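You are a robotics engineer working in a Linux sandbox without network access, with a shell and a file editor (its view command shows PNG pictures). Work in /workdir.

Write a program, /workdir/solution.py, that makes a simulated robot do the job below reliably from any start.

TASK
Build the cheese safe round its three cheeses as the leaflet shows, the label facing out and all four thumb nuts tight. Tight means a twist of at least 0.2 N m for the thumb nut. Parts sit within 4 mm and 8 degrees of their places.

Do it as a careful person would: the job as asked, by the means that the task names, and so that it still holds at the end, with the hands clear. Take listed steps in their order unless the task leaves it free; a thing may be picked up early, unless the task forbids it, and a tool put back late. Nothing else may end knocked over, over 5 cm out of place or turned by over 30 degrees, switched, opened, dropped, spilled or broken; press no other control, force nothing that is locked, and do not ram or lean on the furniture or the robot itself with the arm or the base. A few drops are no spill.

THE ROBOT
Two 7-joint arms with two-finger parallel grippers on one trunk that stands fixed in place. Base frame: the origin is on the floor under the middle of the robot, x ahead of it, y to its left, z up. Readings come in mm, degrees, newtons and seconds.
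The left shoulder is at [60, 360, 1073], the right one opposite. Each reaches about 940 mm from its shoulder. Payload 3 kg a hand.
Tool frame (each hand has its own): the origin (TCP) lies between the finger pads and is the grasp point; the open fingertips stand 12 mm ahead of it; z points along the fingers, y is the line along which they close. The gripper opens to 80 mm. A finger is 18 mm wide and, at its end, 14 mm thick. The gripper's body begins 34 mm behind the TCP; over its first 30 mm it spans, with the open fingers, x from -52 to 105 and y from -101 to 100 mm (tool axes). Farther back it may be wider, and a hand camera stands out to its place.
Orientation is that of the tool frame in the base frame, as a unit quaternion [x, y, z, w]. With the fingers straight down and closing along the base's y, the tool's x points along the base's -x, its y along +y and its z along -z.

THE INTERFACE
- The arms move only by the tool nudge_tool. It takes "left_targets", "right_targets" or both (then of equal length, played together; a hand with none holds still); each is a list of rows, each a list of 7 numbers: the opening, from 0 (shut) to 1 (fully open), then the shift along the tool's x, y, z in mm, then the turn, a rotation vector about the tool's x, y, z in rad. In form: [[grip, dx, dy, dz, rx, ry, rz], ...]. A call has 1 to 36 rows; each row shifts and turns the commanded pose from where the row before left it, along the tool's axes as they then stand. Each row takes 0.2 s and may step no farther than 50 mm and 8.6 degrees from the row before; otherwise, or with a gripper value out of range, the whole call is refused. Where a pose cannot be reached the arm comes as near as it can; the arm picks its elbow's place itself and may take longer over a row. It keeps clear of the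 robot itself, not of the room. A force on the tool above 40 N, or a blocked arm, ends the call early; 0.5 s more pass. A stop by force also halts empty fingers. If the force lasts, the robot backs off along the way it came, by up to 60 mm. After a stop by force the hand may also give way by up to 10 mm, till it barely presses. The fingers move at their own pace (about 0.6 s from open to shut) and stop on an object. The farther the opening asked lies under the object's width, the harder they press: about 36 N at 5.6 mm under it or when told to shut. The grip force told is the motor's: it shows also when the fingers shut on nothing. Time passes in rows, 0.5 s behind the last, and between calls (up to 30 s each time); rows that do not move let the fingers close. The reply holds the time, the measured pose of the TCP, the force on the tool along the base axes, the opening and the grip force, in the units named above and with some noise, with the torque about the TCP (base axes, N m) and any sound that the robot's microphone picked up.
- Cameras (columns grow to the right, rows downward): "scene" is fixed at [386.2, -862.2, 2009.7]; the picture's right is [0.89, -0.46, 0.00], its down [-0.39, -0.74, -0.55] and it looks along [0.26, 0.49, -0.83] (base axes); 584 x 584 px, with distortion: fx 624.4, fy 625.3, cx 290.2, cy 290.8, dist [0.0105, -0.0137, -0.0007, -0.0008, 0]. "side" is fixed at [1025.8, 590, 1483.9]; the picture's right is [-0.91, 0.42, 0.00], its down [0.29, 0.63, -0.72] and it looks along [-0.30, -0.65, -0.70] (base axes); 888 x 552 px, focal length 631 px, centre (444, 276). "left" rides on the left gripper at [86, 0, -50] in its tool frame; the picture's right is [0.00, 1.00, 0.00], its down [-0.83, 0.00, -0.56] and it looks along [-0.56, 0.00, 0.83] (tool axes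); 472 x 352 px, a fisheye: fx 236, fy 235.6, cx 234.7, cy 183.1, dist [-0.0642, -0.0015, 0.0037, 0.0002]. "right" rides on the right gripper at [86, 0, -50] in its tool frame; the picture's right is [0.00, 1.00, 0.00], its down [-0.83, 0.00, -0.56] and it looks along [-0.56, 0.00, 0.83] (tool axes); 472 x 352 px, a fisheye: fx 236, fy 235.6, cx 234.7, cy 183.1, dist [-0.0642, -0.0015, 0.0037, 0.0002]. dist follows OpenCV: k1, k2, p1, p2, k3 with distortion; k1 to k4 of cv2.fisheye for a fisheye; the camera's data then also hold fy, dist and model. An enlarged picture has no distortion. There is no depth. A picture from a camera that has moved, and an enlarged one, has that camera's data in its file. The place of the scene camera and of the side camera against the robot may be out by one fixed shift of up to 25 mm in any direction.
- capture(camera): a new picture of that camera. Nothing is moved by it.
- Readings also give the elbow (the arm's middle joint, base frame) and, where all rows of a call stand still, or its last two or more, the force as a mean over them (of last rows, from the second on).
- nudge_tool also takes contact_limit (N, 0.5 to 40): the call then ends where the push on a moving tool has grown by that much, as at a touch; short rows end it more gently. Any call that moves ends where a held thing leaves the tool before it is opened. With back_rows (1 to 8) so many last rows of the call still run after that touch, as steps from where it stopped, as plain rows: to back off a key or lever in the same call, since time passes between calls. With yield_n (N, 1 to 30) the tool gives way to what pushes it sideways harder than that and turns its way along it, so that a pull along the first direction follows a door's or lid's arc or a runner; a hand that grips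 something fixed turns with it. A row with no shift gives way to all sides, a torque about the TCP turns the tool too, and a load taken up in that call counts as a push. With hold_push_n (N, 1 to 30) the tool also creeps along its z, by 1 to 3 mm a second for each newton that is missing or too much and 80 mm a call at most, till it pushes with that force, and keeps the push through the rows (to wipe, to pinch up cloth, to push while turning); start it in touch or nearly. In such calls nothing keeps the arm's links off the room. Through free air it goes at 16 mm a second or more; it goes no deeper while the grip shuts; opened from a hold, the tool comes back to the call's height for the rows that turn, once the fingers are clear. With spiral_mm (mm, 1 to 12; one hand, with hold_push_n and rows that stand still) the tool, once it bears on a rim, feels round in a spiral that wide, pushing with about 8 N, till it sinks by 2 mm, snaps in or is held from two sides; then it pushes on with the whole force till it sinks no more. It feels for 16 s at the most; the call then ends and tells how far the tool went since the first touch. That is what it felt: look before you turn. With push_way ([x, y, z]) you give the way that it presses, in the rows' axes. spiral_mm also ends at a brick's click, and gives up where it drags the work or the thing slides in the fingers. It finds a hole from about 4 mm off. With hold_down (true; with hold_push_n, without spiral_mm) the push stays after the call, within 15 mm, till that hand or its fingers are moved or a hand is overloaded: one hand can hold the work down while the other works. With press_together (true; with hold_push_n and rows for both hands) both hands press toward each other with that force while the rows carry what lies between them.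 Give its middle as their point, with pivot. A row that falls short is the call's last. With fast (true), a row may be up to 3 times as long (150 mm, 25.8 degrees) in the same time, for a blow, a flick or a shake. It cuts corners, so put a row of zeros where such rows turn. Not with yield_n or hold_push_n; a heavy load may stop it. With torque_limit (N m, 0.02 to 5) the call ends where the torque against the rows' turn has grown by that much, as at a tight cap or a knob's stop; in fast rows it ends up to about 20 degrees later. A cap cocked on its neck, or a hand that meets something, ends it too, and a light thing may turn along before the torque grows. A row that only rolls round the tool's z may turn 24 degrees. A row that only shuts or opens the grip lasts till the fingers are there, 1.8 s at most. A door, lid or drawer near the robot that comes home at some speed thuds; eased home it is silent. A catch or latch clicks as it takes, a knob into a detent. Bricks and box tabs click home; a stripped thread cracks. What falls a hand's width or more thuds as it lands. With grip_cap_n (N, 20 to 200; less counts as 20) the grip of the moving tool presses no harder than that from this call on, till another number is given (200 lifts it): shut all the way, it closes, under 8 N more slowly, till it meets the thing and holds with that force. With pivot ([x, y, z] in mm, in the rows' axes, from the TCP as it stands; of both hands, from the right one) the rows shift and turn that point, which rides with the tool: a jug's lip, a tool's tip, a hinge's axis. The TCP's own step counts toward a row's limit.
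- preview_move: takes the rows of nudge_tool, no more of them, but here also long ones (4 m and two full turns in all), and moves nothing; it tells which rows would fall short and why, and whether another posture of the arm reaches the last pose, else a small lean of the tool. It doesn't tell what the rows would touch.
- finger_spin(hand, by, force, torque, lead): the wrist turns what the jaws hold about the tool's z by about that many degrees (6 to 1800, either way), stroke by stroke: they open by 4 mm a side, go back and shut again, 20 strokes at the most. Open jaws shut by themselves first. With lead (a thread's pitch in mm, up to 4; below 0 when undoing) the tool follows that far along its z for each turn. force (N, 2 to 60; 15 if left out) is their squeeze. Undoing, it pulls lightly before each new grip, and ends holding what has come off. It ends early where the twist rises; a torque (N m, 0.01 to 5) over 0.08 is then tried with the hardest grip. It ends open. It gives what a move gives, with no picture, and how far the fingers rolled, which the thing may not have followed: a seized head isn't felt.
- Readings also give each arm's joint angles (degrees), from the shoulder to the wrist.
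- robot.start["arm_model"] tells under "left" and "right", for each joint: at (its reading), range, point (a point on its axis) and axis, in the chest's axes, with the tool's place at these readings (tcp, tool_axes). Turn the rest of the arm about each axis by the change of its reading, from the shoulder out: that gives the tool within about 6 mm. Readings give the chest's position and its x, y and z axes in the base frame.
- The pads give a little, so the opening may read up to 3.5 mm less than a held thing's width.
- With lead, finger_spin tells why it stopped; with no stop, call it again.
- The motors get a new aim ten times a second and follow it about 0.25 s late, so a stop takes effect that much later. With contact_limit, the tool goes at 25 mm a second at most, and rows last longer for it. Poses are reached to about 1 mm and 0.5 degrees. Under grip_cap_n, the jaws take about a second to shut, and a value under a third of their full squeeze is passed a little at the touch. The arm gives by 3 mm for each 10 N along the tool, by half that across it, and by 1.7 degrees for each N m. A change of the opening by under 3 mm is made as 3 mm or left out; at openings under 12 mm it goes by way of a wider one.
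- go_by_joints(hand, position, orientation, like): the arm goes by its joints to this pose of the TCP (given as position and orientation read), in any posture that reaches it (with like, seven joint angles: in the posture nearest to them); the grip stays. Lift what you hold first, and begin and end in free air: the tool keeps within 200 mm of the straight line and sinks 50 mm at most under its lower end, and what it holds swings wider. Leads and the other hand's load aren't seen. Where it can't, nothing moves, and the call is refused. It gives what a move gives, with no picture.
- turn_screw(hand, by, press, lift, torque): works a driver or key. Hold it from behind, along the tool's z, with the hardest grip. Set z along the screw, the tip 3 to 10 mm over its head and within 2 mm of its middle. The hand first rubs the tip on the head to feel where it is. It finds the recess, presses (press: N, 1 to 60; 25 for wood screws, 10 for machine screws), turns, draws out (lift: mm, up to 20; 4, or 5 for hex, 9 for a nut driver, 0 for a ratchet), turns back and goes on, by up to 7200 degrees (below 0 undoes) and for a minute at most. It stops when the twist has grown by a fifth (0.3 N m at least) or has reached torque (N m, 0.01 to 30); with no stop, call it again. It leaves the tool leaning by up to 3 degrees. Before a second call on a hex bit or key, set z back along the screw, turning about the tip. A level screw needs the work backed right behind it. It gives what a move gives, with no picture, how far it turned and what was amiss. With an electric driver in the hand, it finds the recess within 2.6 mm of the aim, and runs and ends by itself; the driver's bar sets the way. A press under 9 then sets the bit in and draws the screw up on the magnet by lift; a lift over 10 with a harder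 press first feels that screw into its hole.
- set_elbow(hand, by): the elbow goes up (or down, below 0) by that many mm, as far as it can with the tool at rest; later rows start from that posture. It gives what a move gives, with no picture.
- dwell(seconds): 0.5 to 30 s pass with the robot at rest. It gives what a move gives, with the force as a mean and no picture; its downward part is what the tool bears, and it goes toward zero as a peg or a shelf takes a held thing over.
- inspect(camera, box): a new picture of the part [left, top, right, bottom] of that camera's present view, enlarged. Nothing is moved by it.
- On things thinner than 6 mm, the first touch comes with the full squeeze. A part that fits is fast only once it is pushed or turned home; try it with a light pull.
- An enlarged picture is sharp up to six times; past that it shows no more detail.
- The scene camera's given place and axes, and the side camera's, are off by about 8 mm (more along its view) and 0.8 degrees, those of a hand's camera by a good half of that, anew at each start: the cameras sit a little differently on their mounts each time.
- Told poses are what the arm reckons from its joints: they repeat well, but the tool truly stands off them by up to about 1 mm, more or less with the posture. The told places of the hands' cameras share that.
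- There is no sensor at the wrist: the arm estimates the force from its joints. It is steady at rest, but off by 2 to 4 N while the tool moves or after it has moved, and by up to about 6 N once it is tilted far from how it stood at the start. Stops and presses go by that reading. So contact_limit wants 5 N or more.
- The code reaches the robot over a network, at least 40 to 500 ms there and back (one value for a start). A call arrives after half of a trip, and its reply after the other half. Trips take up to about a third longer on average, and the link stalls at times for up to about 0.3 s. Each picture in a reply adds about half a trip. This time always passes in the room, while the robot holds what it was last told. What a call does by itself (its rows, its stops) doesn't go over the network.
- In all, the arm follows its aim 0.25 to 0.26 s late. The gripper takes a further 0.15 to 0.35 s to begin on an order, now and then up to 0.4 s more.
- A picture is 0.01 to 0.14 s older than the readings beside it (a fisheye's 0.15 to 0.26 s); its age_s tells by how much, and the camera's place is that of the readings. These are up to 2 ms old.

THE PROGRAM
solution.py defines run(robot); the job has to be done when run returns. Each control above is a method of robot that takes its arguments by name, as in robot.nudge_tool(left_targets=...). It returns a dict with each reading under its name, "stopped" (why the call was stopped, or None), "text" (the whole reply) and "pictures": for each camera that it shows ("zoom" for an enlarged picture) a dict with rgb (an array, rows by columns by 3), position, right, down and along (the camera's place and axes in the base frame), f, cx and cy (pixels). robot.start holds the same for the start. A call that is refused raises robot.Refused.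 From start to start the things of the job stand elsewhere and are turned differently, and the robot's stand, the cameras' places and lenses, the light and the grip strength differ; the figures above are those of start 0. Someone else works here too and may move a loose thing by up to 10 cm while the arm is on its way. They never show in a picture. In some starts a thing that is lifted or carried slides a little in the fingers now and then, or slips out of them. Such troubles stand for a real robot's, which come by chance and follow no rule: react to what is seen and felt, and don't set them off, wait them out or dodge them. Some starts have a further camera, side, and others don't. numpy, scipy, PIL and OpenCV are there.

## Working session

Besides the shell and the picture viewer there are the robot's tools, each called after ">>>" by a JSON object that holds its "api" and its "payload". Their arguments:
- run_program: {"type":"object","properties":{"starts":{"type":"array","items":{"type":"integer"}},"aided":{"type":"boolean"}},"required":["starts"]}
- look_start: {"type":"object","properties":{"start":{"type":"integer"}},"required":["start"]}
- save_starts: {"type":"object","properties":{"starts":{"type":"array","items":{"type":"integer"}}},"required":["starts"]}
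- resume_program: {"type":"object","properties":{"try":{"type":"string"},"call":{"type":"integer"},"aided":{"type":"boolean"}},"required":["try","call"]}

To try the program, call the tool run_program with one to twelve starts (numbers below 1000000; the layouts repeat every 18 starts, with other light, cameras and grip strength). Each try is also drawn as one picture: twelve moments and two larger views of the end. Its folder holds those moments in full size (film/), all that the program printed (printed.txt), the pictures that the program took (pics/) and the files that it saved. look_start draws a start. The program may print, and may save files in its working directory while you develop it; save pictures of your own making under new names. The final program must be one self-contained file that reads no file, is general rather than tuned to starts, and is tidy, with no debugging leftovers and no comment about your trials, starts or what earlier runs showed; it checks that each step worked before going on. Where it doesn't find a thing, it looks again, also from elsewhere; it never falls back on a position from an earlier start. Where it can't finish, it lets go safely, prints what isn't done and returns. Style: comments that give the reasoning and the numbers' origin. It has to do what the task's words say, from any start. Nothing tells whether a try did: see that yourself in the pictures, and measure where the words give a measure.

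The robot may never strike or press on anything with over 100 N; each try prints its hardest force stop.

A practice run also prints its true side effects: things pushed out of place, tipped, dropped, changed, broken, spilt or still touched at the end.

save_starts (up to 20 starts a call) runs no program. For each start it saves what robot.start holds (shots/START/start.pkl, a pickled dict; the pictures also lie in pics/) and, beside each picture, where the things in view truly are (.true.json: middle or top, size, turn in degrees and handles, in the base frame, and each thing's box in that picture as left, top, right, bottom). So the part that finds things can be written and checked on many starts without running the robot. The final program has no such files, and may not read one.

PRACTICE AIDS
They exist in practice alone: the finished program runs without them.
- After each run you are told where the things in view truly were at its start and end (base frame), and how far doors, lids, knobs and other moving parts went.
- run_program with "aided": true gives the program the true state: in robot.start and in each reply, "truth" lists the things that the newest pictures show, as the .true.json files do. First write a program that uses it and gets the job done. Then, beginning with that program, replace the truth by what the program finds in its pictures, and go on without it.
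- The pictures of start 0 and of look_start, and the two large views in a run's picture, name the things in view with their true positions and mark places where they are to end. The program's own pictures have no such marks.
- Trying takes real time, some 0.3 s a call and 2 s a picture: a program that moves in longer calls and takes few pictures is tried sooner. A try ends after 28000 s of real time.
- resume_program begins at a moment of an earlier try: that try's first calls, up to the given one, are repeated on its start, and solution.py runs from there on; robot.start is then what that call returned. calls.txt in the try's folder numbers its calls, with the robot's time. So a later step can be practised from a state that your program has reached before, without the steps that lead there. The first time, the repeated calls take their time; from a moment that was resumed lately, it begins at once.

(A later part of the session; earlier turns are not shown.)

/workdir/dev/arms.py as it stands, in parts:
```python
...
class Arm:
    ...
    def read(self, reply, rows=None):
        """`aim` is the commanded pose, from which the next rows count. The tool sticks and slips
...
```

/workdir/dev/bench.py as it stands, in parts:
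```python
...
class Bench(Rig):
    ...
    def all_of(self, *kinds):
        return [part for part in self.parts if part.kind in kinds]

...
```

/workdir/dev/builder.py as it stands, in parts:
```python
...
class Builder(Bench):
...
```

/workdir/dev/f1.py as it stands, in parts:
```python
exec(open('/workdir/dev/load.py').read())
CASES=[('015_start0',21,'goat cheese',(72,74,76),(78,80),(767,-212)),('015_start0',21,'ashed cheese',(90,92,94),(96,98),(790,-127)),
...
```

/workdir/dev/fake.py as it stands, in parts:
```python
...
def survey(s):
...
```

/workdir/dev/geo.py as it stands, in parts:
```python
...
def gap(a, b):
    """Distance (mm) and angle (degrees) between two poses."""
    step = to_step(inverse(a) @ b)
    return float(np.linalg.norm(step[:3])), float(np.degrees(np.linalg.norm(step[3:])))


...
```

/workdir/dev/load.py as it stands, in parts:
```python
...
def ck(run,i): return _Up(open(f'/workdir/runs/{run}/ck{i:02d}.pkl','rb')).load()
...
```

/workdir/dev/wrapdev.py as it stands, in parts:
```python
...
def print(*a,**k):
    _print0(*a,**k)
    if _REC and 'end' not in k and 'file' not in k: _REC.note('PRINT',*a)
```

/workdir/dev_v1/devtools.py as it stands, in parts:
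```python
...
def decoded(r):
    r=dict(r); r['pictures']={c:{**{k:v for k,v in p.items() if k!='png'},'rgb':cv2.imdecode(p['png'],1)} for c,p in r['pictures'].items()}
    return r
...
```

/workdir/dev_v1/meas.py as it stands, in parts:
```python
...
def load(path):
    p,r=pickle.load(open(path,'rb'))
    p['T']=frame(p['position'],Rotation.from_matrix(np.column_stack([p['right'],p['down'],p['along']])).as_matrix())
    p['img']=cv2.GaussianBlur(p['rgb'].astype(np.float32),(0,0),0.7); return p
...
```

```bash
cd /workdir/dev; cat finder.py; cat wrapdev.py; cat build.py
```

```text
# ----------------------------------------------------------------------------
# Finding parts whose places are not known
# ----------------------------------------------------------------------------

# Tone and its spread for each material, measured against the table's tone in
# the same camera, which cancels that camera's colour cast and brightness.
COLOURS = {
    "table": ((0.0, 0.0, 0.0), (0.07, 0.07, 0.9)),
    "wood": ((0.35, -0.19, -0.03), (0.07, 0.1, 0.4)),
    "pale wood": ((0.27, -0.07, 0.36), (0.08, 0.09, 0.4)),
    "cream": ((0.14, 0.11, 0.47), (0.08, 0.08, 0.35)),
    "blue": ((-0.15, 0.31, 0.0), (0.13, 0.15, 0.5)),
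    "brass": ((0.32, -0.85, 0.0), (0.2, 0.4, 0.9)),
    "white": ((0.12, 0.19, 0.62), (0.09, 0.1, 0.3)),
    "grey": ((0.11, 0.21, -0.05), (0.07, 0.08, 0.3)),
    "orange": ((0.45, -0.36, 0.26), (0.09, 0.11, 0.3)),
    "dark": ((0.11, 0.24, -0.6), (0.08, 0.1, 0.35)),
}


def tone(rgb):
    """Red against green, blue against green, and green, as logarithms."""
    red, green, blue = np.moveaxis(np.log(rgb + 4), -1, 0)
    return np.stack([red - green, blue - green, green], -1)


def learn_table_tone(view):
    """The table's tone is the commonest one where the table lies in the picture."""
    seen = apply(inverse(view.eye()), lattice((*TABLE_AREA[0], TABLE), (*TABLE_AREA[1], TABLE), 12))
    tones = tone(view.colours(to_pixels(view.lens, seen[view.shows(seen)])[None])[0])
    alike = np.linalg.norm(tones[:, None, :2] - tones[None, ::10, :2], axis=2) < 0.04
    view.camera.table_tone = np.median(tones[alike[:, alike.sum(0).argmax()]], 0)


def likeness(view, rgb, colour):
    middle, width = COLOURS[colour]
    # In a bright picture the colour's red may lie beyond what the sensor can show.
    red, blue, green = view.camera.table_tone + middle
    expected = tone(np.minimum(np.exp(green + np.array([red, 0, blue])) - 4, 245))
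    return np.exp(-0.5 * (((tone(rgb) - expected) / width) ** 2).sum(-1))


class Overhead:
    """All views laid onto one level plane. What lies in that plane agrees
    between them; what lies above or below it smears."""

    def __init__(self, views, height, low, high, pitch, colour):
        xs, ys = np.arange(low[0], high[0], pitch), np.arange(low[1], high[1], pitch)
        self.grid = np.stack(np.meshgrid(xs, ys, height, indexing="ij"), -1)[:, :, 0]
        size = self.grid.shape[:2]
        total, self.colour, self.edges = np.full(size, 1e-9), np.zeros(size), np.zeros((8, *size))
        for view in views:
            seen = apply(inverse(view.eye()), self.grid.reshape(-1, 3))
            pixels = to_pixels(view.lens, seen).reshape(*size, 2)
            distance = np.linalg.norm(seen, axis=1).reshape(size)
            # Near and steep views count most.
            weight = view.usable(pixels) * (seen[:, 2].reshape(size) > 5) * (view.eye()[2, 3] - height) / distance ** 4
            weight *= view.lens["f"] * 1e6
            if weight.max() <= 0:
                continue
            rgb = view.colours(pixels)
            shades = cv2.GaussianBlur(np.log(rgb + 15), (0, 0), 0.7)
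            by_x, by_y = np.gradient(shades, axis=(0, 1))
            for k, angle in enumerate(np.arange(8) * np.pi / 8):
                across = np.linalg.norm(by_x * np.cos(angle) + by_y * np.sin(angle), axis=2)
                along = np.linalg.norm(by_y * np.cos(angle) - by_x * np.sin(angle), axis=2)
                strength = np.maximum(across - along, 0)
                self.edges[k] += weight * cv2.dilate(strength / (strength + 0.06), np.ones((2, 2)))
            self.colour += weight * np.sqrt(likeness(view, rgb, colour))
            total += weight
        self.colour, self.edges = (self.colour / total) ** 2, self.edges / total


def top_face(shape, attitude):
    """Height, inner points, rim points and rim headings of the face that a part shows from above."""
    height = shape.top + attitude[2, 3] if tilt_of(attitude) < 1 else apply(attitude, shape.hull)[:, 2].max()
    if shape.is_round:
        headings = np.arange(24) * np.pi / 12
        rim = shape.high[0] * np.column_stack([np.cos(headings), np.sin(headings)])
        return height, np.vstack([0.7 * rim, 0.35 * rim[::2]]), rim, headings
    points, directions = shape.seen_from(1000 * attitude[2, :3])
    points, directions = apply(attitude, points), directions @ attitude[:3, :3].T
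    inner = apply(attitude, skin_of(grown(shape.boxes, -2.0), spacing=4.0))
    inner = inner[np.abs(inner[:, 2] + 2 - height) < 0.5, :2]
    inner = inner[np.linalg.norm(inner, axis=1) >= shape.bore]
    level = np.flatnonzero((np.abs(points[:, 2] - height) < 0.5) & (np.abs(directions[:, 2]) < 0.1))
    level = level[::1 + len(level) // 120]
    headings = np.arctan2(directions[level, 1], directions[level, 0]) + np.pi / 2
    return height, inner[np.linspace(0, len(inner) - 1, 41).astype(int)], points[level, :2], headings


def candidates(views, shape, low, high, count, attitude=np.eye(4)):
    """Likely poses within an area, with their scores, best first: the part's colour inside
    its top face, edges along that face's rim, and other colours round it and in its bore."""
    height, inner, rim, headings = top_face(shape, attitude)
    half = np.abs(rim).max(0)
    radius, pitch = np.linalg.norm(half), 3.0 if half.min() > 30 else 2.0
    ring = along_edges(rectangle(*(half + 7), 0), half.sum() / 8)[0][:, :2]
    border = int((radius + 12) / pitch) + 1
    plane = Overhead(views, TABLE + height, np.subtract(low, border * pitch), np.add(high, border * pitch),
                     pitch, shape.colour)
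    width = plane.colour.shape[1]
    colour, edges = plane.colour.ravel(), plane.edges.reshape(8, -1)
    core = 2 * int(half.min() / pitch) + 1
    cells = np.argwhere(cv2.blur(plane.colour, (core, core))[border:-border, border:-border] > 0.15) + border
    cells = cells @ (width, 1)
    yaws = [0.0] if shape.is_round else np.arange(0, shape.period, min(np.degrees(2 * pitch / radius), 10))
    hollow = 1 - colour[cells] if shape.bore else 1.0

    def at(points, yaw, among):
        return among[:, None] + np.rint(points @ turn("z", yaw)[:2, :2].T / pitch).astype(int) @ (width, 1)

    scores = np.zeros((len(yaws), len(cells)))
    for row, yaw in zip(scores, yaws):
        filled = hollow * colour[at(inner, yaw, cells)].mean(1) * (1 - 0.8 * colour[at(ring, yaw, cells)].mean(1))
        best = np.argsort(-filled)[:1500]
        bins = np.rint((headings + np.radians(yaw)) * 8 / np.pi).astype(int) % 8
        row[best] = filled[best] * edges[bins, at(rim, yaw, cells[best])].mean(1) ** 2
    found, places = [], plane.grid.reshape(-1, 3)[cells, :2]
    while len(found) < count and scores.size and scores.max() > 0.003:
        row, column = np.unravel_index(scores.argmax(), scores.shape)
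        pose = placed(*places[column], TABLE, yaws[row])
        found.append((pose @ attitude, scores[row, column]))
        scores[:, (np.abs((places - places[column]) @ pose[:2, :2]) < 0.8 * half + 8).all(1)] = 0
    return found


def nearest_turn(pose, yaw, period):
    """The same placing of a part that repeats every `period` degrees, turned as near to `yaw` as it can be."""
    return pose @ turn("z", period * round(wrap(yaw - yaw_of(pose)) / period))


def sighting(view, part):
    """The edges of a board in the view of a camera that may sit far off its told place."""
    best, best_support = None, 0.72
    # A camera that sits higher or lower sees the board smaller or larger.
    for lift in (0, -6, 6, -12, 12, -18, 18):
        for pose, _ in candidates([view], part.shape, part.place[:2] - 50, part.place[:2] + 50, 1, shift(z=lift)):
            seen = Part(part.kind, nearest_turn(pose, yaw_of(part.pose), 180))
            found = fit([view], {seen: UNBOUND}, reach=6, widths=FROM_AFAR)[seen]
            if found > best_support:
                best, best_support = traces_of([view], [seen], [], 0.6)[0], found
                best.part = part
        if best_support > 0.86:
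            break
    return best


def calibrate(traces):
    """Find how the cameras sit on the hands from sightings of the base and the
    roof. Returns the sightings that agree with each other."""
    traces = list(traces)
    while traces:
        priors = {t.part: (t.part.pose, STANDING) for t in traces}
        for window in (300, 30, 3):
            for trace in traces:
                trace.window = window
            solve(traces, priors, calibrate=True)
        worst = max(traces, key=lambda t: np.linalg.norm(t.view.error[:3, 3]))
        if np.linalg.norm(worst.view.error[:3, 3]) < 1.0:    # the arm itself errs by up to 1 mm
            break
        traces.remove(worst)
    return traces


def best_views(part, views, count=3):
    """The views that show the part largest."""
    def size(view):
        seen = apply(view.seen_pose(part), part.shape.skin[::5])
        return (view.shows(seen) * view.lens["f"] ** 0.5 / np.linalg.norm(seen, axis=1) ** 2).sum()
    return sorted(views, key=size)[-count:]


def overlaps(part, others):
    """Does it take up room that others have? The box round a turned body has empty corners, 0.3 radii deep;
    the lie of a toppled part is known to about 4 mm."""
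    shape = part.shape
    depth = 1 + 0.3 * shape.high[0] if shape.is_round else 4.0 if part.has_fallen else 2.5
    for other in others:
        points = apply(inverse(part.pose) @ other.pose, np.vstack([other.shape.skin, other.shape.bulk.mean(1)]))
        if other.kind != "stand" and nearest_box(points, shape.bulk, 1.0) < -depth:
            return True
    return False


def ground_at(place, others):
    """The height of the highest flat thing at a place."""
    heights = [TABLE]
    for other in others:
        spot = apply(inverse(other.pose), place)[:2]
        heights += [other.place[2] + (STAND_FLOOR if other.kind == "stand" else high[2])
                    for low, high in other.shape.boxes if ((low[:2] < spot) & (spot < high[:2])).all()]
    return max(heights)


def make_out(guess, views, others):
    """Fit a part in each way in which it may rest about there: level, or propped up by something. Returns
    the best fit and its support. A loose fit finds edges more easily, so it has to be better by a margin."""
    shape, yaw, ground = guess.shape, yaw_of(guess.pose), ground_at(guess.middle, others)
    if shape.is_round:
        level = [np.eye(4), turn("x", 180)]
        propped = [np.eye(4)] + [turn("z", heading) @ turn("x", 100) for heading in range(0, 360, 30)]
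    else:
        # A post's grooves and a short panel's length are easily mistaken by a quarter turn.
        quarters = 4 if shape.bore else 2 if guess.has_fallen and guess.kind == "short panel" else 1
        level = [turn("z", 90 * quarter) @ turn("x", 90 * guess.has_fallen) for quarter in range(quarters)]
        propped = [turn(axis, degrees) @ lie for lie in level[:2] for axis in "xy" for degrees in (-20, -8, 8, 20)]
    # Over the base, a part may also have dropped into its seat or be caught on the rods.
    seats = TABLE + np.array([FLOOR, EAVES, ROD_TOP - 6, ROD_TOP]) if max(ground, guess.place[2]) > TABLE + 15 else []
    fits = []
    for attitudes, heights, sigma, margin in ((level, {TABLE, ground, *seats}, STANDING, 0),
                                              (propped, {TABLE, ground}, PROPPED, 0.08)):
        for attitude, height in product(attitudes, heights):
            part = Part(guess.kind, placed(*guess.middle[:2], height, yaw) @ shape.resting(attitude), shape=shape)
            support = fit(views, {part: sigma}, others, 8 if shape.is_round else 14, FROM_AFAR)[part]
            if apply(part.pose, shape.hull)[:, 2].min() > TABLE - 6 and not overlaps(part, others):
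                fits.append((part, support - margin))
    return max(fits, key=lambda found: found[1], default=(guess, 0.0))


def likely_places(part, views, area, others):
    """Where a missing part may be, standing or toppled, likeliest first."""
    kind = part.kind
    ways = [(SHAPES[kind], np.eye(4))]
    if kind in TOPPLED:
        ways.append((TOPPLED[kind], TOPPLED[kind].resting(turn("x", 90))))
    heights = {0, 16, 16 * min(round((part.place[2] - TABLE) / 16), 10)}    # no higher than the rods
    found = [(Part(kind, pose, shape=shape), score) for (shape, attitude), height in product(ways, heights)
             for pose, score in candidates(views, shape, *area, 7, raised(attitude, height))]
    if not part.has_fallen:     # right below, in its slot or seat, it hardly stands out
        found.append((Part(kind, placed(*part.place, yaw_of(part.pose))), 0.2))
    tried = [other for other in others if other.kind == kind]
    for guess, _ in sorted(found, key=lambda pair: -pair[1])[:24]:
        if not any(np.linalg.norm((guess.middle - other.middle)[:2]) < 10 and guess.has_fallen == other.has_fallen
                   for other in tried):
            tried.append(guess)
            guess, support = make_out(guess, best_views(guess, views), others)
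            if support > 0.4:
                yield guess


def oriented(found, last, views):
    """The outline tells neither a part's front nor a toppled part's top. It has
    turned as little as can be since its last pose, and has toppled over its foot."""
    pose = found.pose
    if found.shape not in TOPPLED.values():
        return nearest_turn(pose, yaw_of(last), found.shape.period)
    ends = [pose, pose @ shift(z=found.shape.high[2]) @ turn("y", 180)]
    if found.kind == "labelled panel":
        for end in ends:
            if sum(shows_label(view, Part(found.kind, end)) for view in views) > len(views) / 2:
                return end
        # Face down, it rests on its knob, which raises the stile to the label's right by 4 degrees.
        if 0.03 < abs(pose[2, 0]) < 0.1:
            return max(ends, key=lambda end: end[2, 0] * end[2, 1])
    return max(ends, key=lambda end: end[:3, 2] @ (found.middle - last[:3, 3] + 100 * last[:3, 2]))
import os as _os
np.set_printoptions(suppress=True,precision=2,linewidth=200)
_REC=None
def _e(a,b): return to_step(inverse(a)@b)*[1,1,1,57.3,57.3,57.3]
def _p(P): return np.r_[P[:3,3],yaw_of(P),tilt_of(P)]
def _overlay(view,parts,others):
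    im=view.rgb.clip(0,255).astype('u1').copy()
    for t in traces_of([view],parts,others,0.6):
        good=t.weight*(np.abs(t.linearise()[0])<np.maximum(.5*t.scale,.7))>.3
        for q,g in zip(t.pixels,good): cv2.circle(im,(int(q[0]*16),int(q[1]*16)),9,(0,255,255) if g else (255,0,255),-1,cv2.LINE_AA,4)
    return im
_fit0=fit
def fit(views,freedoms,others=(),*a,**k):
    before={p:p.pose for p in freedoms}
    r=_fit0(views,freedoms,others,*a,**k)
    if _REC and not _QUIET and 'widths' not in k and not (len(views)==1 and a==() and k.get('reach')==0):
        for p in freedoms: _REC.note('  fit',p.kind,p.hand or '','sup %.2f'%r[p],'d',_e(before[p],p.pose),'at',to_step(inverse(before[p]@inverse(before[p]))@p.pose@turn('x',180))*[1,1,1,57.3,57.3,57.3] if p.hand else _p(p.pose))
        if views and _REC.n>_SURVEYED[0]:
            ims=[cv2.resize(_overlay(v,list(freedoms),list(dict.fromkeys([*others,*freedoms]))),(472,472)) for v in views]
            _os.makedirs('ov',exist_ok=True); cv2.imwrite(f'ov/{_REC.n:04d}_{list(freedoms)[0].kind.split()[0]}.jpg',np.hstack(ims)[...,::-1],[1,88])
    return r
_SURVEYED=[0]; _QUIET=[]
_mo0=make_out
def make_out(guess,views,others):
    _QUIET.append(1)
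    try: part,sup=_mo0(guess,views,others)
    finally: _QUIET.pop()
    close=views[0].lens.get('model')!='fisheye' if views else False
    if _REC:
        _REC.note('  make_out','close' if close else 'wide',part.kind,'sup %.2f'%sup,'middle',part.middle,'yaw %.0f tilt %.0f'%(yaw_of(part.pose),tilt_of(part.pose)),'up',part.pose[2,:3])
        if close:
            ims=[cv2.resize(_overlay(v,[part],others),(472,472)) for v in views]
            _os.makedirs('ov',exist_ok=True); cv2.imwrite(f'ov/{_REC.n:04d}_found_{part.kind.split()[0]}.jpg',np.hstack(ims)[...,::-1],[1,88])
    return part,sup
_held0=fit_held
def fit_held(view,part,sigma,others):
    p0=part.pose; r=_held0(view,part,sigma,others)
    if _REC:
        _REC.note('  hold',part.kind,'sup %.2f'%r,'d(tool)',_e(np.eye(4),part.pose@inverse(p0)),'at',_e(np.eye(4),part.pose@turn('x',180)))
        _os.makedirs('ov',exist_ok=True); cv2.imwrite(f'ov/{_REC.n:04d}_hold_{part.kind.split()[0]}.jpg',cv2.resize(_overlay(view,[part],others),(472,472))[...,::-1],[1,88])
    return r
_mp0,_ms0,_ls0=EndFace.measured_pose,EndFace.moved_since,label_side
_ei0=EndFace.__init__
def _ei(s,view,panel): _ei0(s,view,panel); s.dev=view,panel
def _mp(s):
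    r=_mp0(s); view,panel=s.dev
    _REC.note('  endface foot',s.foot(),None if r is None else _e(np.eye(4),r@inverse(s.pose)),'at',None if r is None else _e(np.eye(4),r@inverse(panel.pose@inverse(s.pose)@inverse(rail_grip(panel,np.sign(r[0,0])).pose))))
    return r
def _ms(s,e):
    r=_ms0(s,e); _REC.note('  moved %.2f'%r); return r
EndFace.__init__,EndFace.measured_pose,EndFace.moved_since=_ei,_mp,_ms
def label_side(view,panel):
    r=_ls0(view,panel); pose=view.seen_pose(panel); side=np.sign(inverse(pose)[1,3])
    red=lambda xs: view.colours(to_pixels(view.lens,apply(pose,[(x,3*side,RAIL+z) for x in xs for z in(4,7,10)]))[None])[0,:,0].mean()
    _REC.note('  label',r,'seen side',side,'ratio %.2f'%(red(range(-24,25,3))/red((-46,-42,-38,38,42,46)))); return r
_play0=Rig.play
def _play(s,rows,**o):
    r=_play0(s,rows,**o)
    _REC.note('play',*[f'{a.name[0]}{len(q)} {a.stance(a.pose)} w{a.width} g{s.robot.last.get(a.name+"_grip_force")} F{a.force} M{np.array(s.robot.last[a.name+"_moment"])}' for a,q in rows.items()],o or '',s.robot.last.get('heard') or '')
    return r
Rig.play=_play
class _Pk(_pickle.Pickler):
    def persistent_id(s,o):
        if isinstance(o,Recorder): return 'robot'
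        if isinstance(o,Shape):
            for k,v in SHAPES.items():
                if v is o: return 'shape:'+k
            for k,v in TOPPLED.items():
                if v is o: return 'topld:'+k
        if isinstance(o,type) and globals().get(o.__name__) is o: return 'class:'+o.__name__
class _Up(_pickle.Unpickler):
    def persistent_load(s,i):
        return _REC if i=='robot' else SHAPES[i[6:]] if i[:6]=='shape:' else TOPPLED[i[6:]] if i[:6]=='topld:' else globals()[i[6:]]
def run(robot):
    global _REC
    robot=_REC=Recorder(robot); first=0
    if RESUME:
        import io,base64
        first,n0,blob=RESUME; b=_Up(io.BytesIO(base64.b64decode(blob))).load(); robot.n=n0
        if 'left_position' in robot.start:
            for a in b.arms: a.read(robot.start)
    else: b=Builder(robot)
    steps=b.steps(); import re
    S=int((re.findall(r'start(\d+)$',_os.getcwd())or[-1])[0]); skip=globals().get('SKIPS',{}).get(S,SKIP if not ONLY or S in ONLY else [])
    try:
        for i,(name,step) in enumerate(steps):
            if i<first or name in skip: continue
            if i>=STOP: break
            with open(f'ck{i:02d}.pkl','wb') as f: _Pk(f).dump(b); _pickle.dump(robot.n,f)
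            robot.note('=====',i,name); t=robot.clock
            _SURVEYED[0]=10**9 if i==0 else 0
            b.carry_out(step)
            print(i,name,'%.0f'%(robot.clock-t),end='; ')
        with open(f'ck{i if i>=STOP else i+1:02d}.pkl','wb') as f: _Pk(f).dump(b); _pickle.dump(robot.n,f)
        if EXTRA: EXTRA(b,S)
        if STOP>50: b.stand_down(); print('DONE %.0f'%robot.clock)
    except Exception as e:
        robot.note('EXC',_traceback.format_exc()); print('\nFAILED',name,repr(e))
        b.stand_down()
_print0=print
def print(*a,**k):
    _print0(*a,**k)
    if _REC and 'end' not in k and 'file' not in k: _REC.note('PRINT',*a)
#!/usr/bin/env python3
"""build.py [final] [stop=N] [resume=RUN:step] [skip=a,b] [extra=file]"""
import sys,pickle,base64,pickletools,io
D='/workdir/dev/'; A=dict((a.split('=',1)+[''])[:2] for a in sys.argv[1:])
src=''.join(open(D+f+'.py').read() for f in 'geo shapes vision finder arms routes bench builder'.split())
if 'final' not in A:
    res='None'
    if 'resume' in A:
        run,i=A['resume'].split(':'); raw=open(f'/workdir/runs/{run}/ck{int(i):02d}.pkl','rb').read()
        f=io.BytesIO(raw)
        for op,_,_ in pickletools.genops(f): pass
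        n=pickle.load(f); res=repr((int(i),n,base64.b64encode(raw).decode())); print('resume at call',n)
    src+=open(D+'rec.py').read()+open(D+'wrapdev.py').read()
    src+=f"RESUME={res}\nSTOP={A.get('stop',99)}\nSKIP={A.get('skip','').split(',')}\nONLY=[{A.get('only','')}]\nEXTRA=None\n"
    if 'extra' in A: src+=open(D+A['extra']).read()
open('/workdir/solution.py','w').write(src); compile(src,'solution.py','exec')
```

```bash
cd /workdir/dev; cat rec.py devtools.py load.py fake.py fakeall.sh fsum.sh; ls ../runs/014_start18 | head -30; head -30 ../runs/014_start18/calls.txt | cut -c1-150
```

```text
# ---------------------------------------------------------------- dev wrapper
import pickle as _pickle, time as _time, traceback as _traceback
class Recorder:
    def __init__(s, robot):
        s._r=robot; s.start=robot.start; s.Refused=robot.Refused; s.n=0; s.clock=robot.start.get('clock',0)
        s.f=open('record.pkl','wb'); s.log=open('log.txt','w'); s._dump('start',{},robot.start)
    def _dump(s,name,kw,r):
        if isinstance(r,dict):
            r=dict(r); r['pictures']={c:{**{k:v for k,v in p.items() if k!='rgb'},'png':cv2.imencode('.png',p['rgb'])[1]} for c,p in r.get('pictures',{}).items()}
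        _pickle.dump((name,kw,r),s.f); s.f.flush()
    def note(s,*a):
        print(f'[{s.n} {s.clock:.0f}]',*a,file=s.log); s.log.flush()
    def __getattr__(s,name):
        def call(**kw):
            try: r=getattr(s._r,name)(**kw)
            except s.Refused as e:
                s.n+=1; s._dump(name,kw,str(e)); s.note('REFUSED',name,e); raise
            s.n+=1; s.clock=r.get('clock',s.clock); s._dump(name,kw,r); s.last=r
            if r.get('stopped'): s.note('stopped',name,r['stopped'][:110])
            return r
        return call
import pickle, json, glob, time
np.set_printoptions(suppress=True,precision=2,linewidth=160)
def load_view(path,cams):
    p,r=pickle.load(open(path,'rb'))
    h='left' if np.linalg.norm(p['position']-r['left_position'])<110 else 'right'
    return View(p,cams[h],frame(r[h+'_position'],Rotation.from_quat(r[h+'_orientation']).as_matrix()),r[h+'_gripper_width'])
KIND={'cheese safe base':'base','grooved post':'post','slatted rack':'rack','long gauze panel':'long panel','short gauze panel':'short panel','labelled gauze panel':'labelled panel','cheese safe roof':'roof','thumb nut':'nut'}
def truth_parts(s):
    T={}
    for f in glob.glob(f'/workdir/shots/{s}/pics/*.true.json'):
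        for t in json.load(open(f))['things']: T[(t['name'],tuple(t['centre']))]=t
    out=[]
    for t in T.values():
        k=KIND.get(t['name'],t['name']); P=placed(*t['centre'][:2],t['foot_top_z'][0],t['yaw'])
        if k=='labelled panel': P=P@shift(y=5.5)
        out.append(Part(k,P))
    return out
def overlay(view,parts,others=(),scale=1):
    im=cv2.resize(view.rgb.clip(0,255).astype('u1'),None,fx=scale,fy=scale,interpolation=cv2.INTER_CUBIC)
    for t in traces_of([view],parts,list(parts)+list(others),0.6):
        good=t.weight*(np.abs(t.linearise()[0])<np.maximum(.5*t.scale,.7))>.3
        for q,g in zip((t.pixels+.5)*scale-.5,good): cv2.circle(im,(int(q[0]*16),int(q[1]*16)),11,(0,255,255) if g else (255,0,255),-1,cv2.LINE_AA,4)
    return im
def sheet(ims,out,cols=4):
    h=max(i.shape[0] for i in ims);w=max(i.shape[1] for i in ims);cols=min(cols,len(ims))
    W=np.zeros((h*((len(ims)+cols-1)//cols),w*cols,3),'u1')
    for k,i in enumerate(ims): W[k//cols*h:k//cols*h+i.shape[0],k%cols*w:k%cols*w+i.shape[1]]=i
    cv2.imwrite(out,W[...,::-1])
def load_record(d):
    out=[]
    with open(d+'/record.pkl','rb') as f:
        while True:
            try: n,kw,r=pickle.load(f)
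            except Exception: break
            out.append((n,kw,r))
    return out
def decoded(r):
    r=dict(r); r['pictures']={c:{**{k:v for k,v in p.items() if k!='png'},'rgb':cv2.imdecode(p['png'],1)} for c,p in r['pictures'].items()}
    return r
def views_of(d,cams,only=None,off=0):
    V={}; last=None
    for i,(n,kw,r) in enumerate(load_record(d)):
        if isinstance(r,str): continue
        if 'left_position' in r: last=r
        if n in('capture','inspect') and (only is None or i+off in only):
            h=kw['camera']
            if h not in cams: continue
            p=list(decoded(r)['pictures'].values())[0]
            V[i+off]=View(p,cams[h],last[h+'_gripper_width'])
    return V
def errs(a,b): return to_step(inverse(a)@b)*[1,1,1,57.3,57.3,57.3]
# offline loader: exec all sources + devtools, and load checkpoints
import sys,pickle,io
D='/workdir/dev/'
for f in 'geo shapes vision finder arms routes bench builder devtools'.split(): exec(compile(open(D+f+'.py').read(),D+f+'.py','exec'))
class _Up(pickle.Unpickler):
    def persistent_load(s,i):
        return None if i=='robot' else TOPPLED[i[6:]] if i[:6]=='topld:' else SHAPES.get(i[6:],SHAPES['nut']) if i[:6]=='shape:' else globals()[i[6:]]
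def ck(run,i): return _Up(open(f'/workdir/runs/{run}/ck{i:02d}.pkl','rb')).load()
def P_(P): return np.r_[P[:3,3],yaw_of(P),tilt_of(P)]
#!/usr/bin/env python3
"""Kinematic smoke test of solution.py (dev build): blank pictures, fits pretend to succeed."""
import sys,os,pickle,copy,json,glob,time
import numpy as np
from scipy.spatial.transform import Rotation as R
S=int(sys.argv[1]); os.makedirs('/tmp/fake_start%d'%S,exist_ok=True); os.chdir('/tmp/fake_start%d'%S); S%=18
G={'__name__':'sol'}; 
import types; M=types.ModuleType('sol'); sys.modules['sol']=M; G=M.__dict__
exec(compile(open('/workdir/solution.py').read(),'solution.py','exec'),G)
exec(open('/workdir/dev/devtools.py').read(),G)
globals().update({k:v for k,v in G.items() if k not in('print','__name__')})
class Fake:
    class Refused(Exception): pass
    def __init__(s):
        s.start=pickle.load(open(f'/workdir/shots/{S}/start.pkl','rb')); s.t=0
        s.P={h:frame(s.start[h+'_position'],R.from_quat(s.start[h+'_orientation']).as_matrix()) for h in('left','right')}
        s.mount={h:inverse(s.P[h])@told_pose(s.start['pictures'][h]) for h in s.P}
        s.w={h:80. for h in s.P}; s.g={h:0 for h in s.P}; s.n=0; s.pics=0
    def rep(s,**k):
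        r=dict(clock=s.t,stopped=None,text='',pictures={},truth=[dict(name=n,centre=[740,-100,750],yaw=s.n*40,foot_top_z=[740,760]) for n in ('thumb nut','grooved post','goat cheese','ashed cheese','washed cheese','short gauze panel','labelled gauze panel')])
        for h,P in s.P.items():
            r.update({h+'_position':list(P[:3,3]),h+'_orientation':list(R.from_matrix(P[:3,:3]).as_quat()),h+'_gripper_width':s.w[h],h+'_grip_force':s.g[h],h+'_contact_force':[0,0,0],h+'_moment':[0,0,.01*s.g[h]],h+'_joint angles':[0]*7})
        r.update(k); return r
    def nudge_tool(s,left_targets=None,right_targets=None,**o):
        for h,rows in(('left',left_targets),('right',right_targets)):
            if not rows: continue
            assert 1<=len(rows)<=36
            for r in rows:
                assert 0<=r[0]<=1 and np.linalg.norm(r[1:4])<=50 and np.degrees(np.linalg.norm(r[4:]))<=(24 if not any(r[1:6]) else 8.6),r
                s.P[h]=s.P[h]@from_step(np.array(r[1:]))
                if watch(h,s.P[h],r,o): s.w[h]=0; s.g[h]=0; return s.rep(stopped='the held thing left the tool')
            w=80*rows[-1][0]; s.w[h]=w; s.g[h]=0
            if WIDTH[h] is not None:
                if w<WIDTH[h]: s.w[h]=WIDTH[h]; s.g[h]=30
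                elif 'nut' not in str(getattr(B[0],h).grip and getattr(B[0],h).grip.width==25 and 'nut'): WIDTH[h]=None
            a=getattr(B[0],h)
            if a.spare_reach(s.P[h][:3,3],s.P[h][:3,2])<0: print('  !! out of reach',h,a.stance(s.P[h]))
        s.t+=.2*len(left_targets or right_targets)+.8; s.n+=1
        return s.rep()
    def pic(s,h):
        p=dict(s.start['pictures'][h]); E=s.P[h]@s.mount[h]
        p.update(position=E[:3,3],right=E[:3,0],down=E[:3,1],along=E[:3,2]); s.t+=.5; s.pics+=1
        return p
    def capture(s,camera): return s.rep(pictures={camera:s.pic(camera)})
    def inspect(s,camera,box): return s.rep(pictures={'zoom':s.pic(camera)})
    def go_by_joints(s,hand,position,orientation,like): s.P[hand]=frame(position,R.from_quat(orientation).as_matrix()); return s.rep()
    def dwell(s,seconds): s.t+=seconds; return s.rep()
    def finger_spin(s,hand,by,**k):
        s.P[hand]=s.P[hand]@shift(z=k.get('lead',0)*by/360); s.t+=30; return s.rep(**{'fingers rolled':100})
STAT={}; RNG=np.random.default_rng(int(sys.argv[1])); A=dict(a.split('=') for a in sys.argv if '=' in a); FELL=set()
def fake_search(s,part):
    others=[p for p in s.in_room() if p is not part]; k=part.kind
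    if part in FELL:
        FELL.discard(part)
        for i in range(500):
            shape=TOPPLED.get(k,SHAPES[k]); att=turn('x',RNG.choice([90,-90]) if k in TOPPLED else RNG.choice([180,90]) if k=='nut' else 103 if k=='ashed cheese' else RNG.choice([180,90]) if 'cheese' in k else 0)
            yaw=yaw_of(part.pose)+RNG.normal()*25 if k in PANELS else RNG.uniform(0,360)
            g=Part(k,placed(*(part.middle[:2]+RNG.normal(size=2)*(40+i)),TABLE,yaw)@shape.resting(att),shape=shape)
            if g.middle[0]>590 and clearance(shift(0,0,3000),0,s.cloud([part]))>0 and nearest_box(apply(inverse(g.pose),s.cloud([part])),np.array([[g.shape.low,g.shape.high]]),9)>3: break
        part.pose,part.shape=g.pose,shape
    elif k not in PANELS:
        t=tilt_of(part.pose); up=part.pose[:3,2]
        if t<(11 if k=='post' else 45): part.shape=SHAPES[k]; att=np.eye(4)
        else: att=turn('z',np.degrees(np.arctan2(up[1],up[0])))@turn('y',90 if t<112 or k=='post' else 180)
        part.pose=shift(*part.middle[:2],ground_at(part.middle,others))@part.shape.resting(att)
    else: part.pose=shift(z=TABLE+3-part.middle[2])@part.pose
    print('\n  search',k,part.middle.round(),'yaw %.0f tilt %.0f'%(yaw_of(part.pose),tilt_of(part.pose)),'t',round(s.robot._r.t))
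Bench.search=fake_search
def watch(h,P,r,o):
    b=B[0]; a=getattr(b,h)
    if not b.parts or np.linalg.norm(r[1:4])<6 or o: return
    if a.held and a.held.kind.split()[-1] in A.get('drop','').split(',') and WIDTH[h] and RNG.random()<float(A.get('p',.02)):
        WIDTH[h]=None; FELL.add(a.held); return True
    if a.held:
        low=apply(P@a.held.pose,a.held.shape.hull)[:,2].min()-TABLE; t=STAT.setdefault(a.held.kind.split()[-1],np.zeros(3)); t+=np.linalg.norm(r[1:4])*np.array([1,low>40,low>100])
    if 'clear' in sys.argv and not(a.squeeze>2 and not a.held):
        c=clearance(P,a.width,b.cloud(),a.held); t=table_clearance(P,a.width,a.held)
        if min(c,t)<2.5: print('  !! close',h,a.held and a.held.kind,round(c,1),round(t,1),a.stance(P).round(),min(b.in_room(),key=lambda p:clearance(P,a.width,apply(p.pose,p.shape.skin),a.held)).kind)
    if a.spare_reach(P[:3,3],P[:3,2])<2 or abs(a.twist(P))>152: print('  !! reach/twist',h,a.stance(P).round(),a.twist(P))
WIDTH={'left':None,'right':None}; B=[None]
_c0=Bench.close_on
def close_on(s,arm,part,grip): WIDTH[arm.name]=grip.width; return _c0(s,arm,part,grip)
Bench.close_on=close_on
f0=G['fit']
def fit_(views,freedoms,*a,**k):
    b={p:p.pose for p in freedoms}
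    if 'real' in sys.argv: f0(views,freedoms,*a,**k)
    for p in b: p.pose=b[p]
    return {p:1. for p in b}
EndFace.measured_pose=lambda s:s.pose; EndFace.moved_since=lambda s,e:0; G['label_side']=lambda v,p:-1
G['fit']=fit_; G['fit_held']=lambda *a:1.
def survey(s):
    B[0]=s; s.parts=[p for p in truth_parts(S) if p.kind in SHAPES]
    for p in s.parts:
        if p.kind in('base','roof','rack') : p.pose=nearest_turn(p.pose,-90,180)
        if 'cheese' in p.kind: goat=p; p.pose=placed(*p.place,-90)
    nuts=s.all_of('nut')
    while len(s.all_of('nut'))<4:
        q=np.r_[RNG.uniform((630,-20),(730,80)),TABLE]
        if np.linalg.norm((s.cloud()-q)[:,:2],axis=1).min()>RNG.uniform(25,50): s.parts.append(Part('nut',shift(*q)))
    ch=s.all_of(*CHEESES); d=ch[0].place-ch[1].place
    s.parts.append(Part('slate',placed(*np.mean([c.place[:2] for c in ch],0),TABLE,np.degrees(np.arctan2(d[1],d[0])))))
    s.parts+=[Part('stand',p.pose@shift(z=-8)) for p in s.all_of(*PANELS)]
    for a in s.arms: a.camera.table_tone=np.array([0,0,5.])
Builder.survey=survey
r=Fake(); t=time.time(); G['run'](r); print('\nsim',r.t,'moves',r.n,'pics',r.pics,'cpu',time.time()-t)
print({k:v.round().tolist() for k,v in STAT.items()})
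print(''.join(l.split('PRINT')[0][-700:] for l in open('log.txt').read().split('EXC')[1:]))
#!/bin/bash
# fakeall.sh offset args...
o=$1; shift; cd /workdir/dev
for s in 0 1 2 3 4 5 6 7 8; do python3 fake.py $((s+o)) "$@" > /tmp/f$s.txt 2>&1; done & for s in 9 10 11 12 13 14 15 16 17; do python3 fake.py $((s+o)) "$@" > /tmp/f$s.txt 2>&1; done; wait
for s in $(seq 0 17); do echo "== $s" $(grep -oE "FAILED.{0,90}|sim [0-9]*|cpu [0-9]*" /tmp/f$s.txt | head -3) "|" $(grep -E "^  search" /tmp/f$s.txt | sed -E 's/  search //; s/panel//; s/ t [0-9]+//; s/\. / /g; s/ +/ /g' | head -${1:-5} | tr '\n' ';'); grep -oE "!! .*|Starting.*" /tmp/f$s.txt | grep -v "None.*base\|left the tool\|right roof 25" | sed 's/Starting the step again//' | cut -c1-100| head -${2:-3}; done
calls.txt
ck00.pkl
ck01.pkl
ck02.pkl
ck03.pkl
ck04.pkl
ck05.pkl
ck06.pkl
ck07.pkl
ck08.pkl
ck09.pkl
film
film.png
log.txt
ov
pics
printed.txt
record.pkl
solution.py
1 1.5 s nudge_tool
2 1.6 s capture
3 1.8 s capture
4 3.5 s inspect
5 6.6 s nudge_tool
6 6.7 s capture
7 6.9 s capture
8 7.1 s inspect
9 7.5 s inspect
10 11.2 s nudge_tool
11 11.3 s capture
12 11.5 s capture
13 11.8 s inspect
14 12.1 s inspect
15 12.5 s inspect
16 16.2 s nudge_tool
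17 16.4 s capture
18 16.6 s capture
19 16.7 s inspect
20 32.1 s nudge_tool
21 32.2 s inspect
22 33.4 s nudge_tool
23 35.2 s nudge_tool
24 36.4 s nudge_tool
25 37.4 s nudge_tool
26 38.3 s nudge_tool
27 41.6 s nudge_tool
28 41.7 s inspect
29 42.7 s nudge_tool
30 44.1 s nudge_tool
```

```bash
cd /workdir/dev; cat > rs.py <<'E'
# replay the survey on recorded runs and compare with the old checkpoint
exec(open('/workdir/dev/load.py').read())
import itertools
def records(d):
    with open(d+'/record.pkl','rb') as f:
        while True: yield pickle.load(f)
class Replay:
    class Refused(Exception): pass
    def __init__(s,d): s.it=records(d); s.start=decoded(next(s.it)[2])
    def __getattr__(s,name):
        def call(**kw):
            n,k,r=next(s.it); assert n==name,(n,name); return decoded(r)
        return call
for run in sys.argv[1:]:
    t=time.time(); b=Builder(Replay('/workdir/runs/'+run))
    try: b.survey()
    except Exception as e: print(run,'EXC',repr(e)); continue
    try: old=ck(run,1)
    except Exception as e: print(run,'no ck',len(b.parts)); continue
    worst=[]
    for p in b.parts:
        q=min(old.all_of(p.kind),key=lambda q:np.linalg.norm(q.place-p.place)); d=gap(p.pose,q.pose)
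        if d[0]>1 or d[1]>1.5 and not p.shape.is_round: worst.append((p.kind,np.round(d,1)))
    print(run,len(b.parts),'%.0fs'%(time.time()-t),worst)
E
(python3 rs.py 014_start18 014_start19 014_start20 014_start21 014_start22 014_start23 013_start4 2>&1 | tail -20) & python3 rs.py 012_start0 012_start1 012_start2 012_start3 012_start5 012_start11  2>&1 | tail; wait
```

```text
012_start0 23 24s []
012_start1 23 25s []
012_start2 23 33s []
012_start3 23 26s []
012_start5 23 26s []
012_start11 23 23s []
014_start18 23 24s []
014_start19 23 27s []
014_start20 23 27s []
014_start21 23 27s []
014_start22 23 25s []
014_start23 23 24s []
013_start4 23 16s []
```

```bash
cd /workdir/dev; python3 build.py stop=16; (python3 fake.py 12 clear | grep '!!' | head -8) & python3 fake.py 17 clear | grep '!!' | head -8; wait; sed -n 1,272p shapes.py | grep -n "def \|^[A-Z_]* =\|^class" | cut -c1-170; sed -n '/^def hand_boxes/,/^def /p' shapes.py
```

```text
8:TABLE = 740.0                       # height of the table top
9:TABLE_AREA = ((550, -750), (990, 550))   # its usable part; the leaflet stands behind
10:TABLE_BLOCK = np.array([[(545, -755, 0), (1250, 555, TABLE)]])   # what the hands keep out of
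12:RODS = [(95, 70), (-95, 70), (95, -70), (-95, -70)]
14:GROOVE = 7.0                        # from a post's middle to the floor of a groove
15:RAIL = 109.0                        # a panel's top rail begins at this height
16:EAVES = FLOOR + POST_HEIGHT         # the roof lies on the posts
17:ROOF = 10.0                         # its thickness
21:def outline(points, z):
25:def rectangle(half_x, half_y, z, at=(0, 0)):
30:def circle(radius, z, at=(0, 0)):
35:def block(half_x, half_y, low, high, at=(0, 0)):
39:def uprights(points, low, high):
43:def block_edges(half_x, half_y, low, high, at=(0, 0)):
48:def along_edges(edges, spacing):
59:def lattice(low, high, spacing):
64:def skin_of(boxes, rounds=(), spacing=7.0):
78:class Shape:
85:    def __init__(self, boxes=(), edges=(), rounds=(), face_edges=(), spacing=5.0,
102:    def resting(self, attitude):
107:    def seen_from(self, eye):
125:class RodEnd(Shape):
128:    def seen_from(self, eye):
134:class FlatPanel(Shape):
138:    def __init__(self, standing):
146:    def seen_from(self, eye):
151:def base_shape():
160:def rack_shape():
170:def post_section(half=13, groove=4):
176:def post_top_shape():
181:def post_shape():
190:def panel_shape(half, colour):
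202:def roof_shape():
209:def turned_shape(profile, top, colour):
213:SHAPES = {
230:PANELS = ("labelled panel", "long panel", "short panel")
232:TOPPLED = {kind: FlatPanel(SHAPES[kind]) for kind in PANELS}
236:class Part:
239:    def __init__(self, kind, pose, hand=None, shape=None):
246:    def place(self):
250:    def middle(self):
254:    def has_fallen(self):
258:def hand_boxes(opening):
271:def hand_skin(opening):
def hand_boxes(opening):
    """The gripper in its tool frame: fingertips, fingers, body, wrist, a box
    on its back, and the camera on its stalk."""
    boxes = [block(24, 102, -48, -34), block(35, 104, -160, -48), block(46, 46, -250, -95),
             ((-52, -17, -100), (-24, 17, -40)), ((24, -6, -105), (85, 6, -56)), ((74, -13, -80), (110, 13, -39))]
    for side in (-1, 1):
        boxes.append(block(9, 7, -6, 12, (0, side * (opening / 2 + 7))))
        boxes.append(block(10.5, 10, -20, -6, (0, side * (opening / 2 + 11))))
        boxes.append(block(10.5, 13, -34, -20, (0, side * (opening / 2 + 14))))
    return np.array(boxes, float)


@cache
def hand_skin(opening):
```

```bash
cd /workdir/dev; (python3 fake.py 12 clear | grep -o '!!.*' | head -8;) ; python3 fake.py 17 clear drop=panel p=0.015 | grep -oE '(!!|search).*' | head -12; python3 fake.py 12 clear drop=panel p=0.015 | grep -oE '(!!|search).*' | head -12; sed -n 134,150p shapes.py; sed -n 190,257p shapes.py
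```

```text
search long panel [701. 388. 743.] yaw -89 tilt 90 t 346
search long panel [611. 388. 743.] yaw 141 tilt 90 t 363
search long panel [633. 175. 743.] yaw 144 tilt 90 t 377
search long panel [643. 165. 743.] yaw 124 tilt 90 t 426
!! close left None 2.3 25.0 [688. 102. 820. 124.  -0.   0.] labelled panel
!! close left None 2.3 25.0 [688. 102. 778. 124.  -0.   0.] labelled panel
search long panel [603. 145. 743.] yaw 124 tilt 90 t 437
search long panel [662.  97. 743.] yaw 162 tilt 90 t 452
search long panel [612.  87. 743.] yaw 142 tilt 90 t 501
search short panel [ 856. -541.  743.] yaw -118 tilt 90 t 599
search short panel [ 732. -157.  743.] yaw -91 tilt 90 t 457
!! close right None -2.0 25.0 [655.  75. 830. 360.  -0.   0.] labelled panel
!! close right None -2.7 25.0 [655.  75. 800. 360.  -0.   0.] labelled panel
!! close right None 2.0 23.0 [655.  75. 775. 360.  -0.   0.] labelled panel
!! close right nut -2.7 25.0 [655.  75. 793. 360.  -0.   0.] labelled panel
!! close right nut -2.7 25.0 [655.  75. 817. 360.  -0.   0.] labelled panel
search short panel [582.   3. 743.] yaw -61 tilt 90 t 520
search short panel [ 841. -520.  743.] yaw -167 tilt 90 t 553
class FlatPanel(Shape):
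    """A panel that lies shows little but its outline and that of the gauze. Where the eye sees a side
    of the frame, that is this side's lower edge, or the gauze in the middle plane; else the upper edge."""

    def __init__(self, standing):
        half = standing.high[0]
        outer = [(-half, 0, 0), (half, 0, 0), (half, 0, PANEL_HEIGHT), (-half, 0, PANEL_HEIGHT)]
        inner = [(20 - half, 0, 14), (20 - half, 0, RAIL), (half - 20, 0, RAIL), (half - 20, 0, 14)]
        edges = [(ring[i - 1], ring[i]) for ring in (outer, inner) for i in range(4)]
        super().__init__(standing.boxes, edges, spacing=4.0, colour=standing.colour)
        self.lowest = np.where(np.arange(len(self.points)) < len(along_edges(edges[:4], 4.0)[0]), -3, 0)

    def seen_from(self, eye):
        side_shows = (np.cross((0, 1, 0), self.directions) * (eye - self.points)).sum(1) > 0
        return self.points + np.outer(np.where(side_shows, self.lowest, 3), (0, np.sign(eye[1]), 0)), self.directions


def panel_shape(half, colour):
    """A frame 6 thick with rails of 14 and stiles of 20; the gauze hides nothing."""
    boxes = [block(half, 3, 0, 14), block(half, 3, RAIL, PANEL_HEIGHT),
             block(10, 3, 14, RAIL, (10 - half, 0)), block(10, 3, 14, RAIL, (half - 10, 0))]
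    # Seen edge-on, only the corners and the top rail's joint tell how high it is: more points there.
    marks = [((x, y - 0.25, z), (x, y + 0.25, z))
             for x in (-half, half) for z in (0, RAIL, PANEL_HEIGHT) for y in np.linspace(-1.8, 1.8, 7)]
    edges = block_edges(half, 3.2, 0, PANEL_HEIGHT)     # the bright wood bleeds over its edges by 0.2 mm
    return Shape(boxes, edges + marks, face_edges=block_edges(half - 20, 3, 14, RAIL),
                 spacing=4.0, top=PANEL_HEIGHT, colour=colour)


def roof_shape():
    edges = rectangle(118, 93, ROOF)
    for rod in RODS:
        edges += circle(4.0, ROOF, rod)
    return Shape([block(118, 93, 0, ROOF), block(45, 8, ROOF, 34)], edges, top=ROOF, colour="wood")


def turned_shape(profile, top, colour):
    return Shape(rounds=[(0, 0, profile)], spacing=2.0, top=top, colour=colour, period=1)


SHAPES = {
    "base": base_shape(),
    "rack": rack_shape(),
    "post": post_shape(),
    "post top": post_top_shape(),
    "roof": roof_shape(),
    "long panel": panel_shape(87, "cream"),
    "short panel": panel_shape(62, "cream"),
    "labelled panel": panel_shape(87, "blue"),
    "nut": turned_shape([(11.7, 0), (12.3, 0.6), (12.3, 12.8), (10.4, 15.2), (6, 17.3), (1, 18)], 13.0, "brass"),
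    "goat cheese": turned_shape([(18.5, 0), (21.3, 3), (22.4, 10), (22.4, 18), (21, 27), (18, 30.5)], 20.0, "white"),
    "washed cheese": turned_shape([(19, 0), (21.3, 3), (22, 10), (22, 24), (21, 33), (18, 36)], 22.0, "orange"),
    "ashed cheese": turned_shape([(20, 0), (22, 3), (21.5, 8), (13.5, 44), (10, 47.5)], 22.0, "grey"),
    "slate": Shape([block(115, 35, 0, SLATE_TOP)], rectangle(115, 35, SLATE_TOP), top=SLATE_TOP, colour="dark"),
    "stand": Shape([block(53, 34, 0, 32)]),     # the piece of the stand under one panel
    "rod end": RodEnd(rounds=[(0, 0, [(2.95, -9), (2.95, -2)])], spacing=0.5),
}
PANELS = ("labelled panel", "long panel", "short panel")
# How the tall parts look once they have toppled. A post's grooves may lie on any side, so they are left out.
TOPPLED = {kind: FlatPanel(SHAPES[kind]) for kind in PANELS}
TOPPLED["post"] = Shape([block(13, 13, 0, POST_HEIGHT)], block_edges(13, 13, 0, POST_HEIGHT), spacing=2.5, colour="wood")


class Part:
    """A thing with its pose: in the base frame, or in the tool frame of the hand that holds it."""

    def __init__(self, kind, pose, hand=None, shape=None):
        self.kind, self.pose, self.hand = kind, pose, hand
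        self.shape = shape or SHAPES[kind]
        self.home = None        # where it last stood on the table, once it has been taken
        self.seat = None        # its pose on the base, once it is built in

    @property
    def place(self):
        return self.pose[:3, 3]

    @property
    def middle(self):
        return apply(self.pose, self.shape.middle)

    @property
    def has_fallen(self):
        return tilt_of(self.pose) > 45
```

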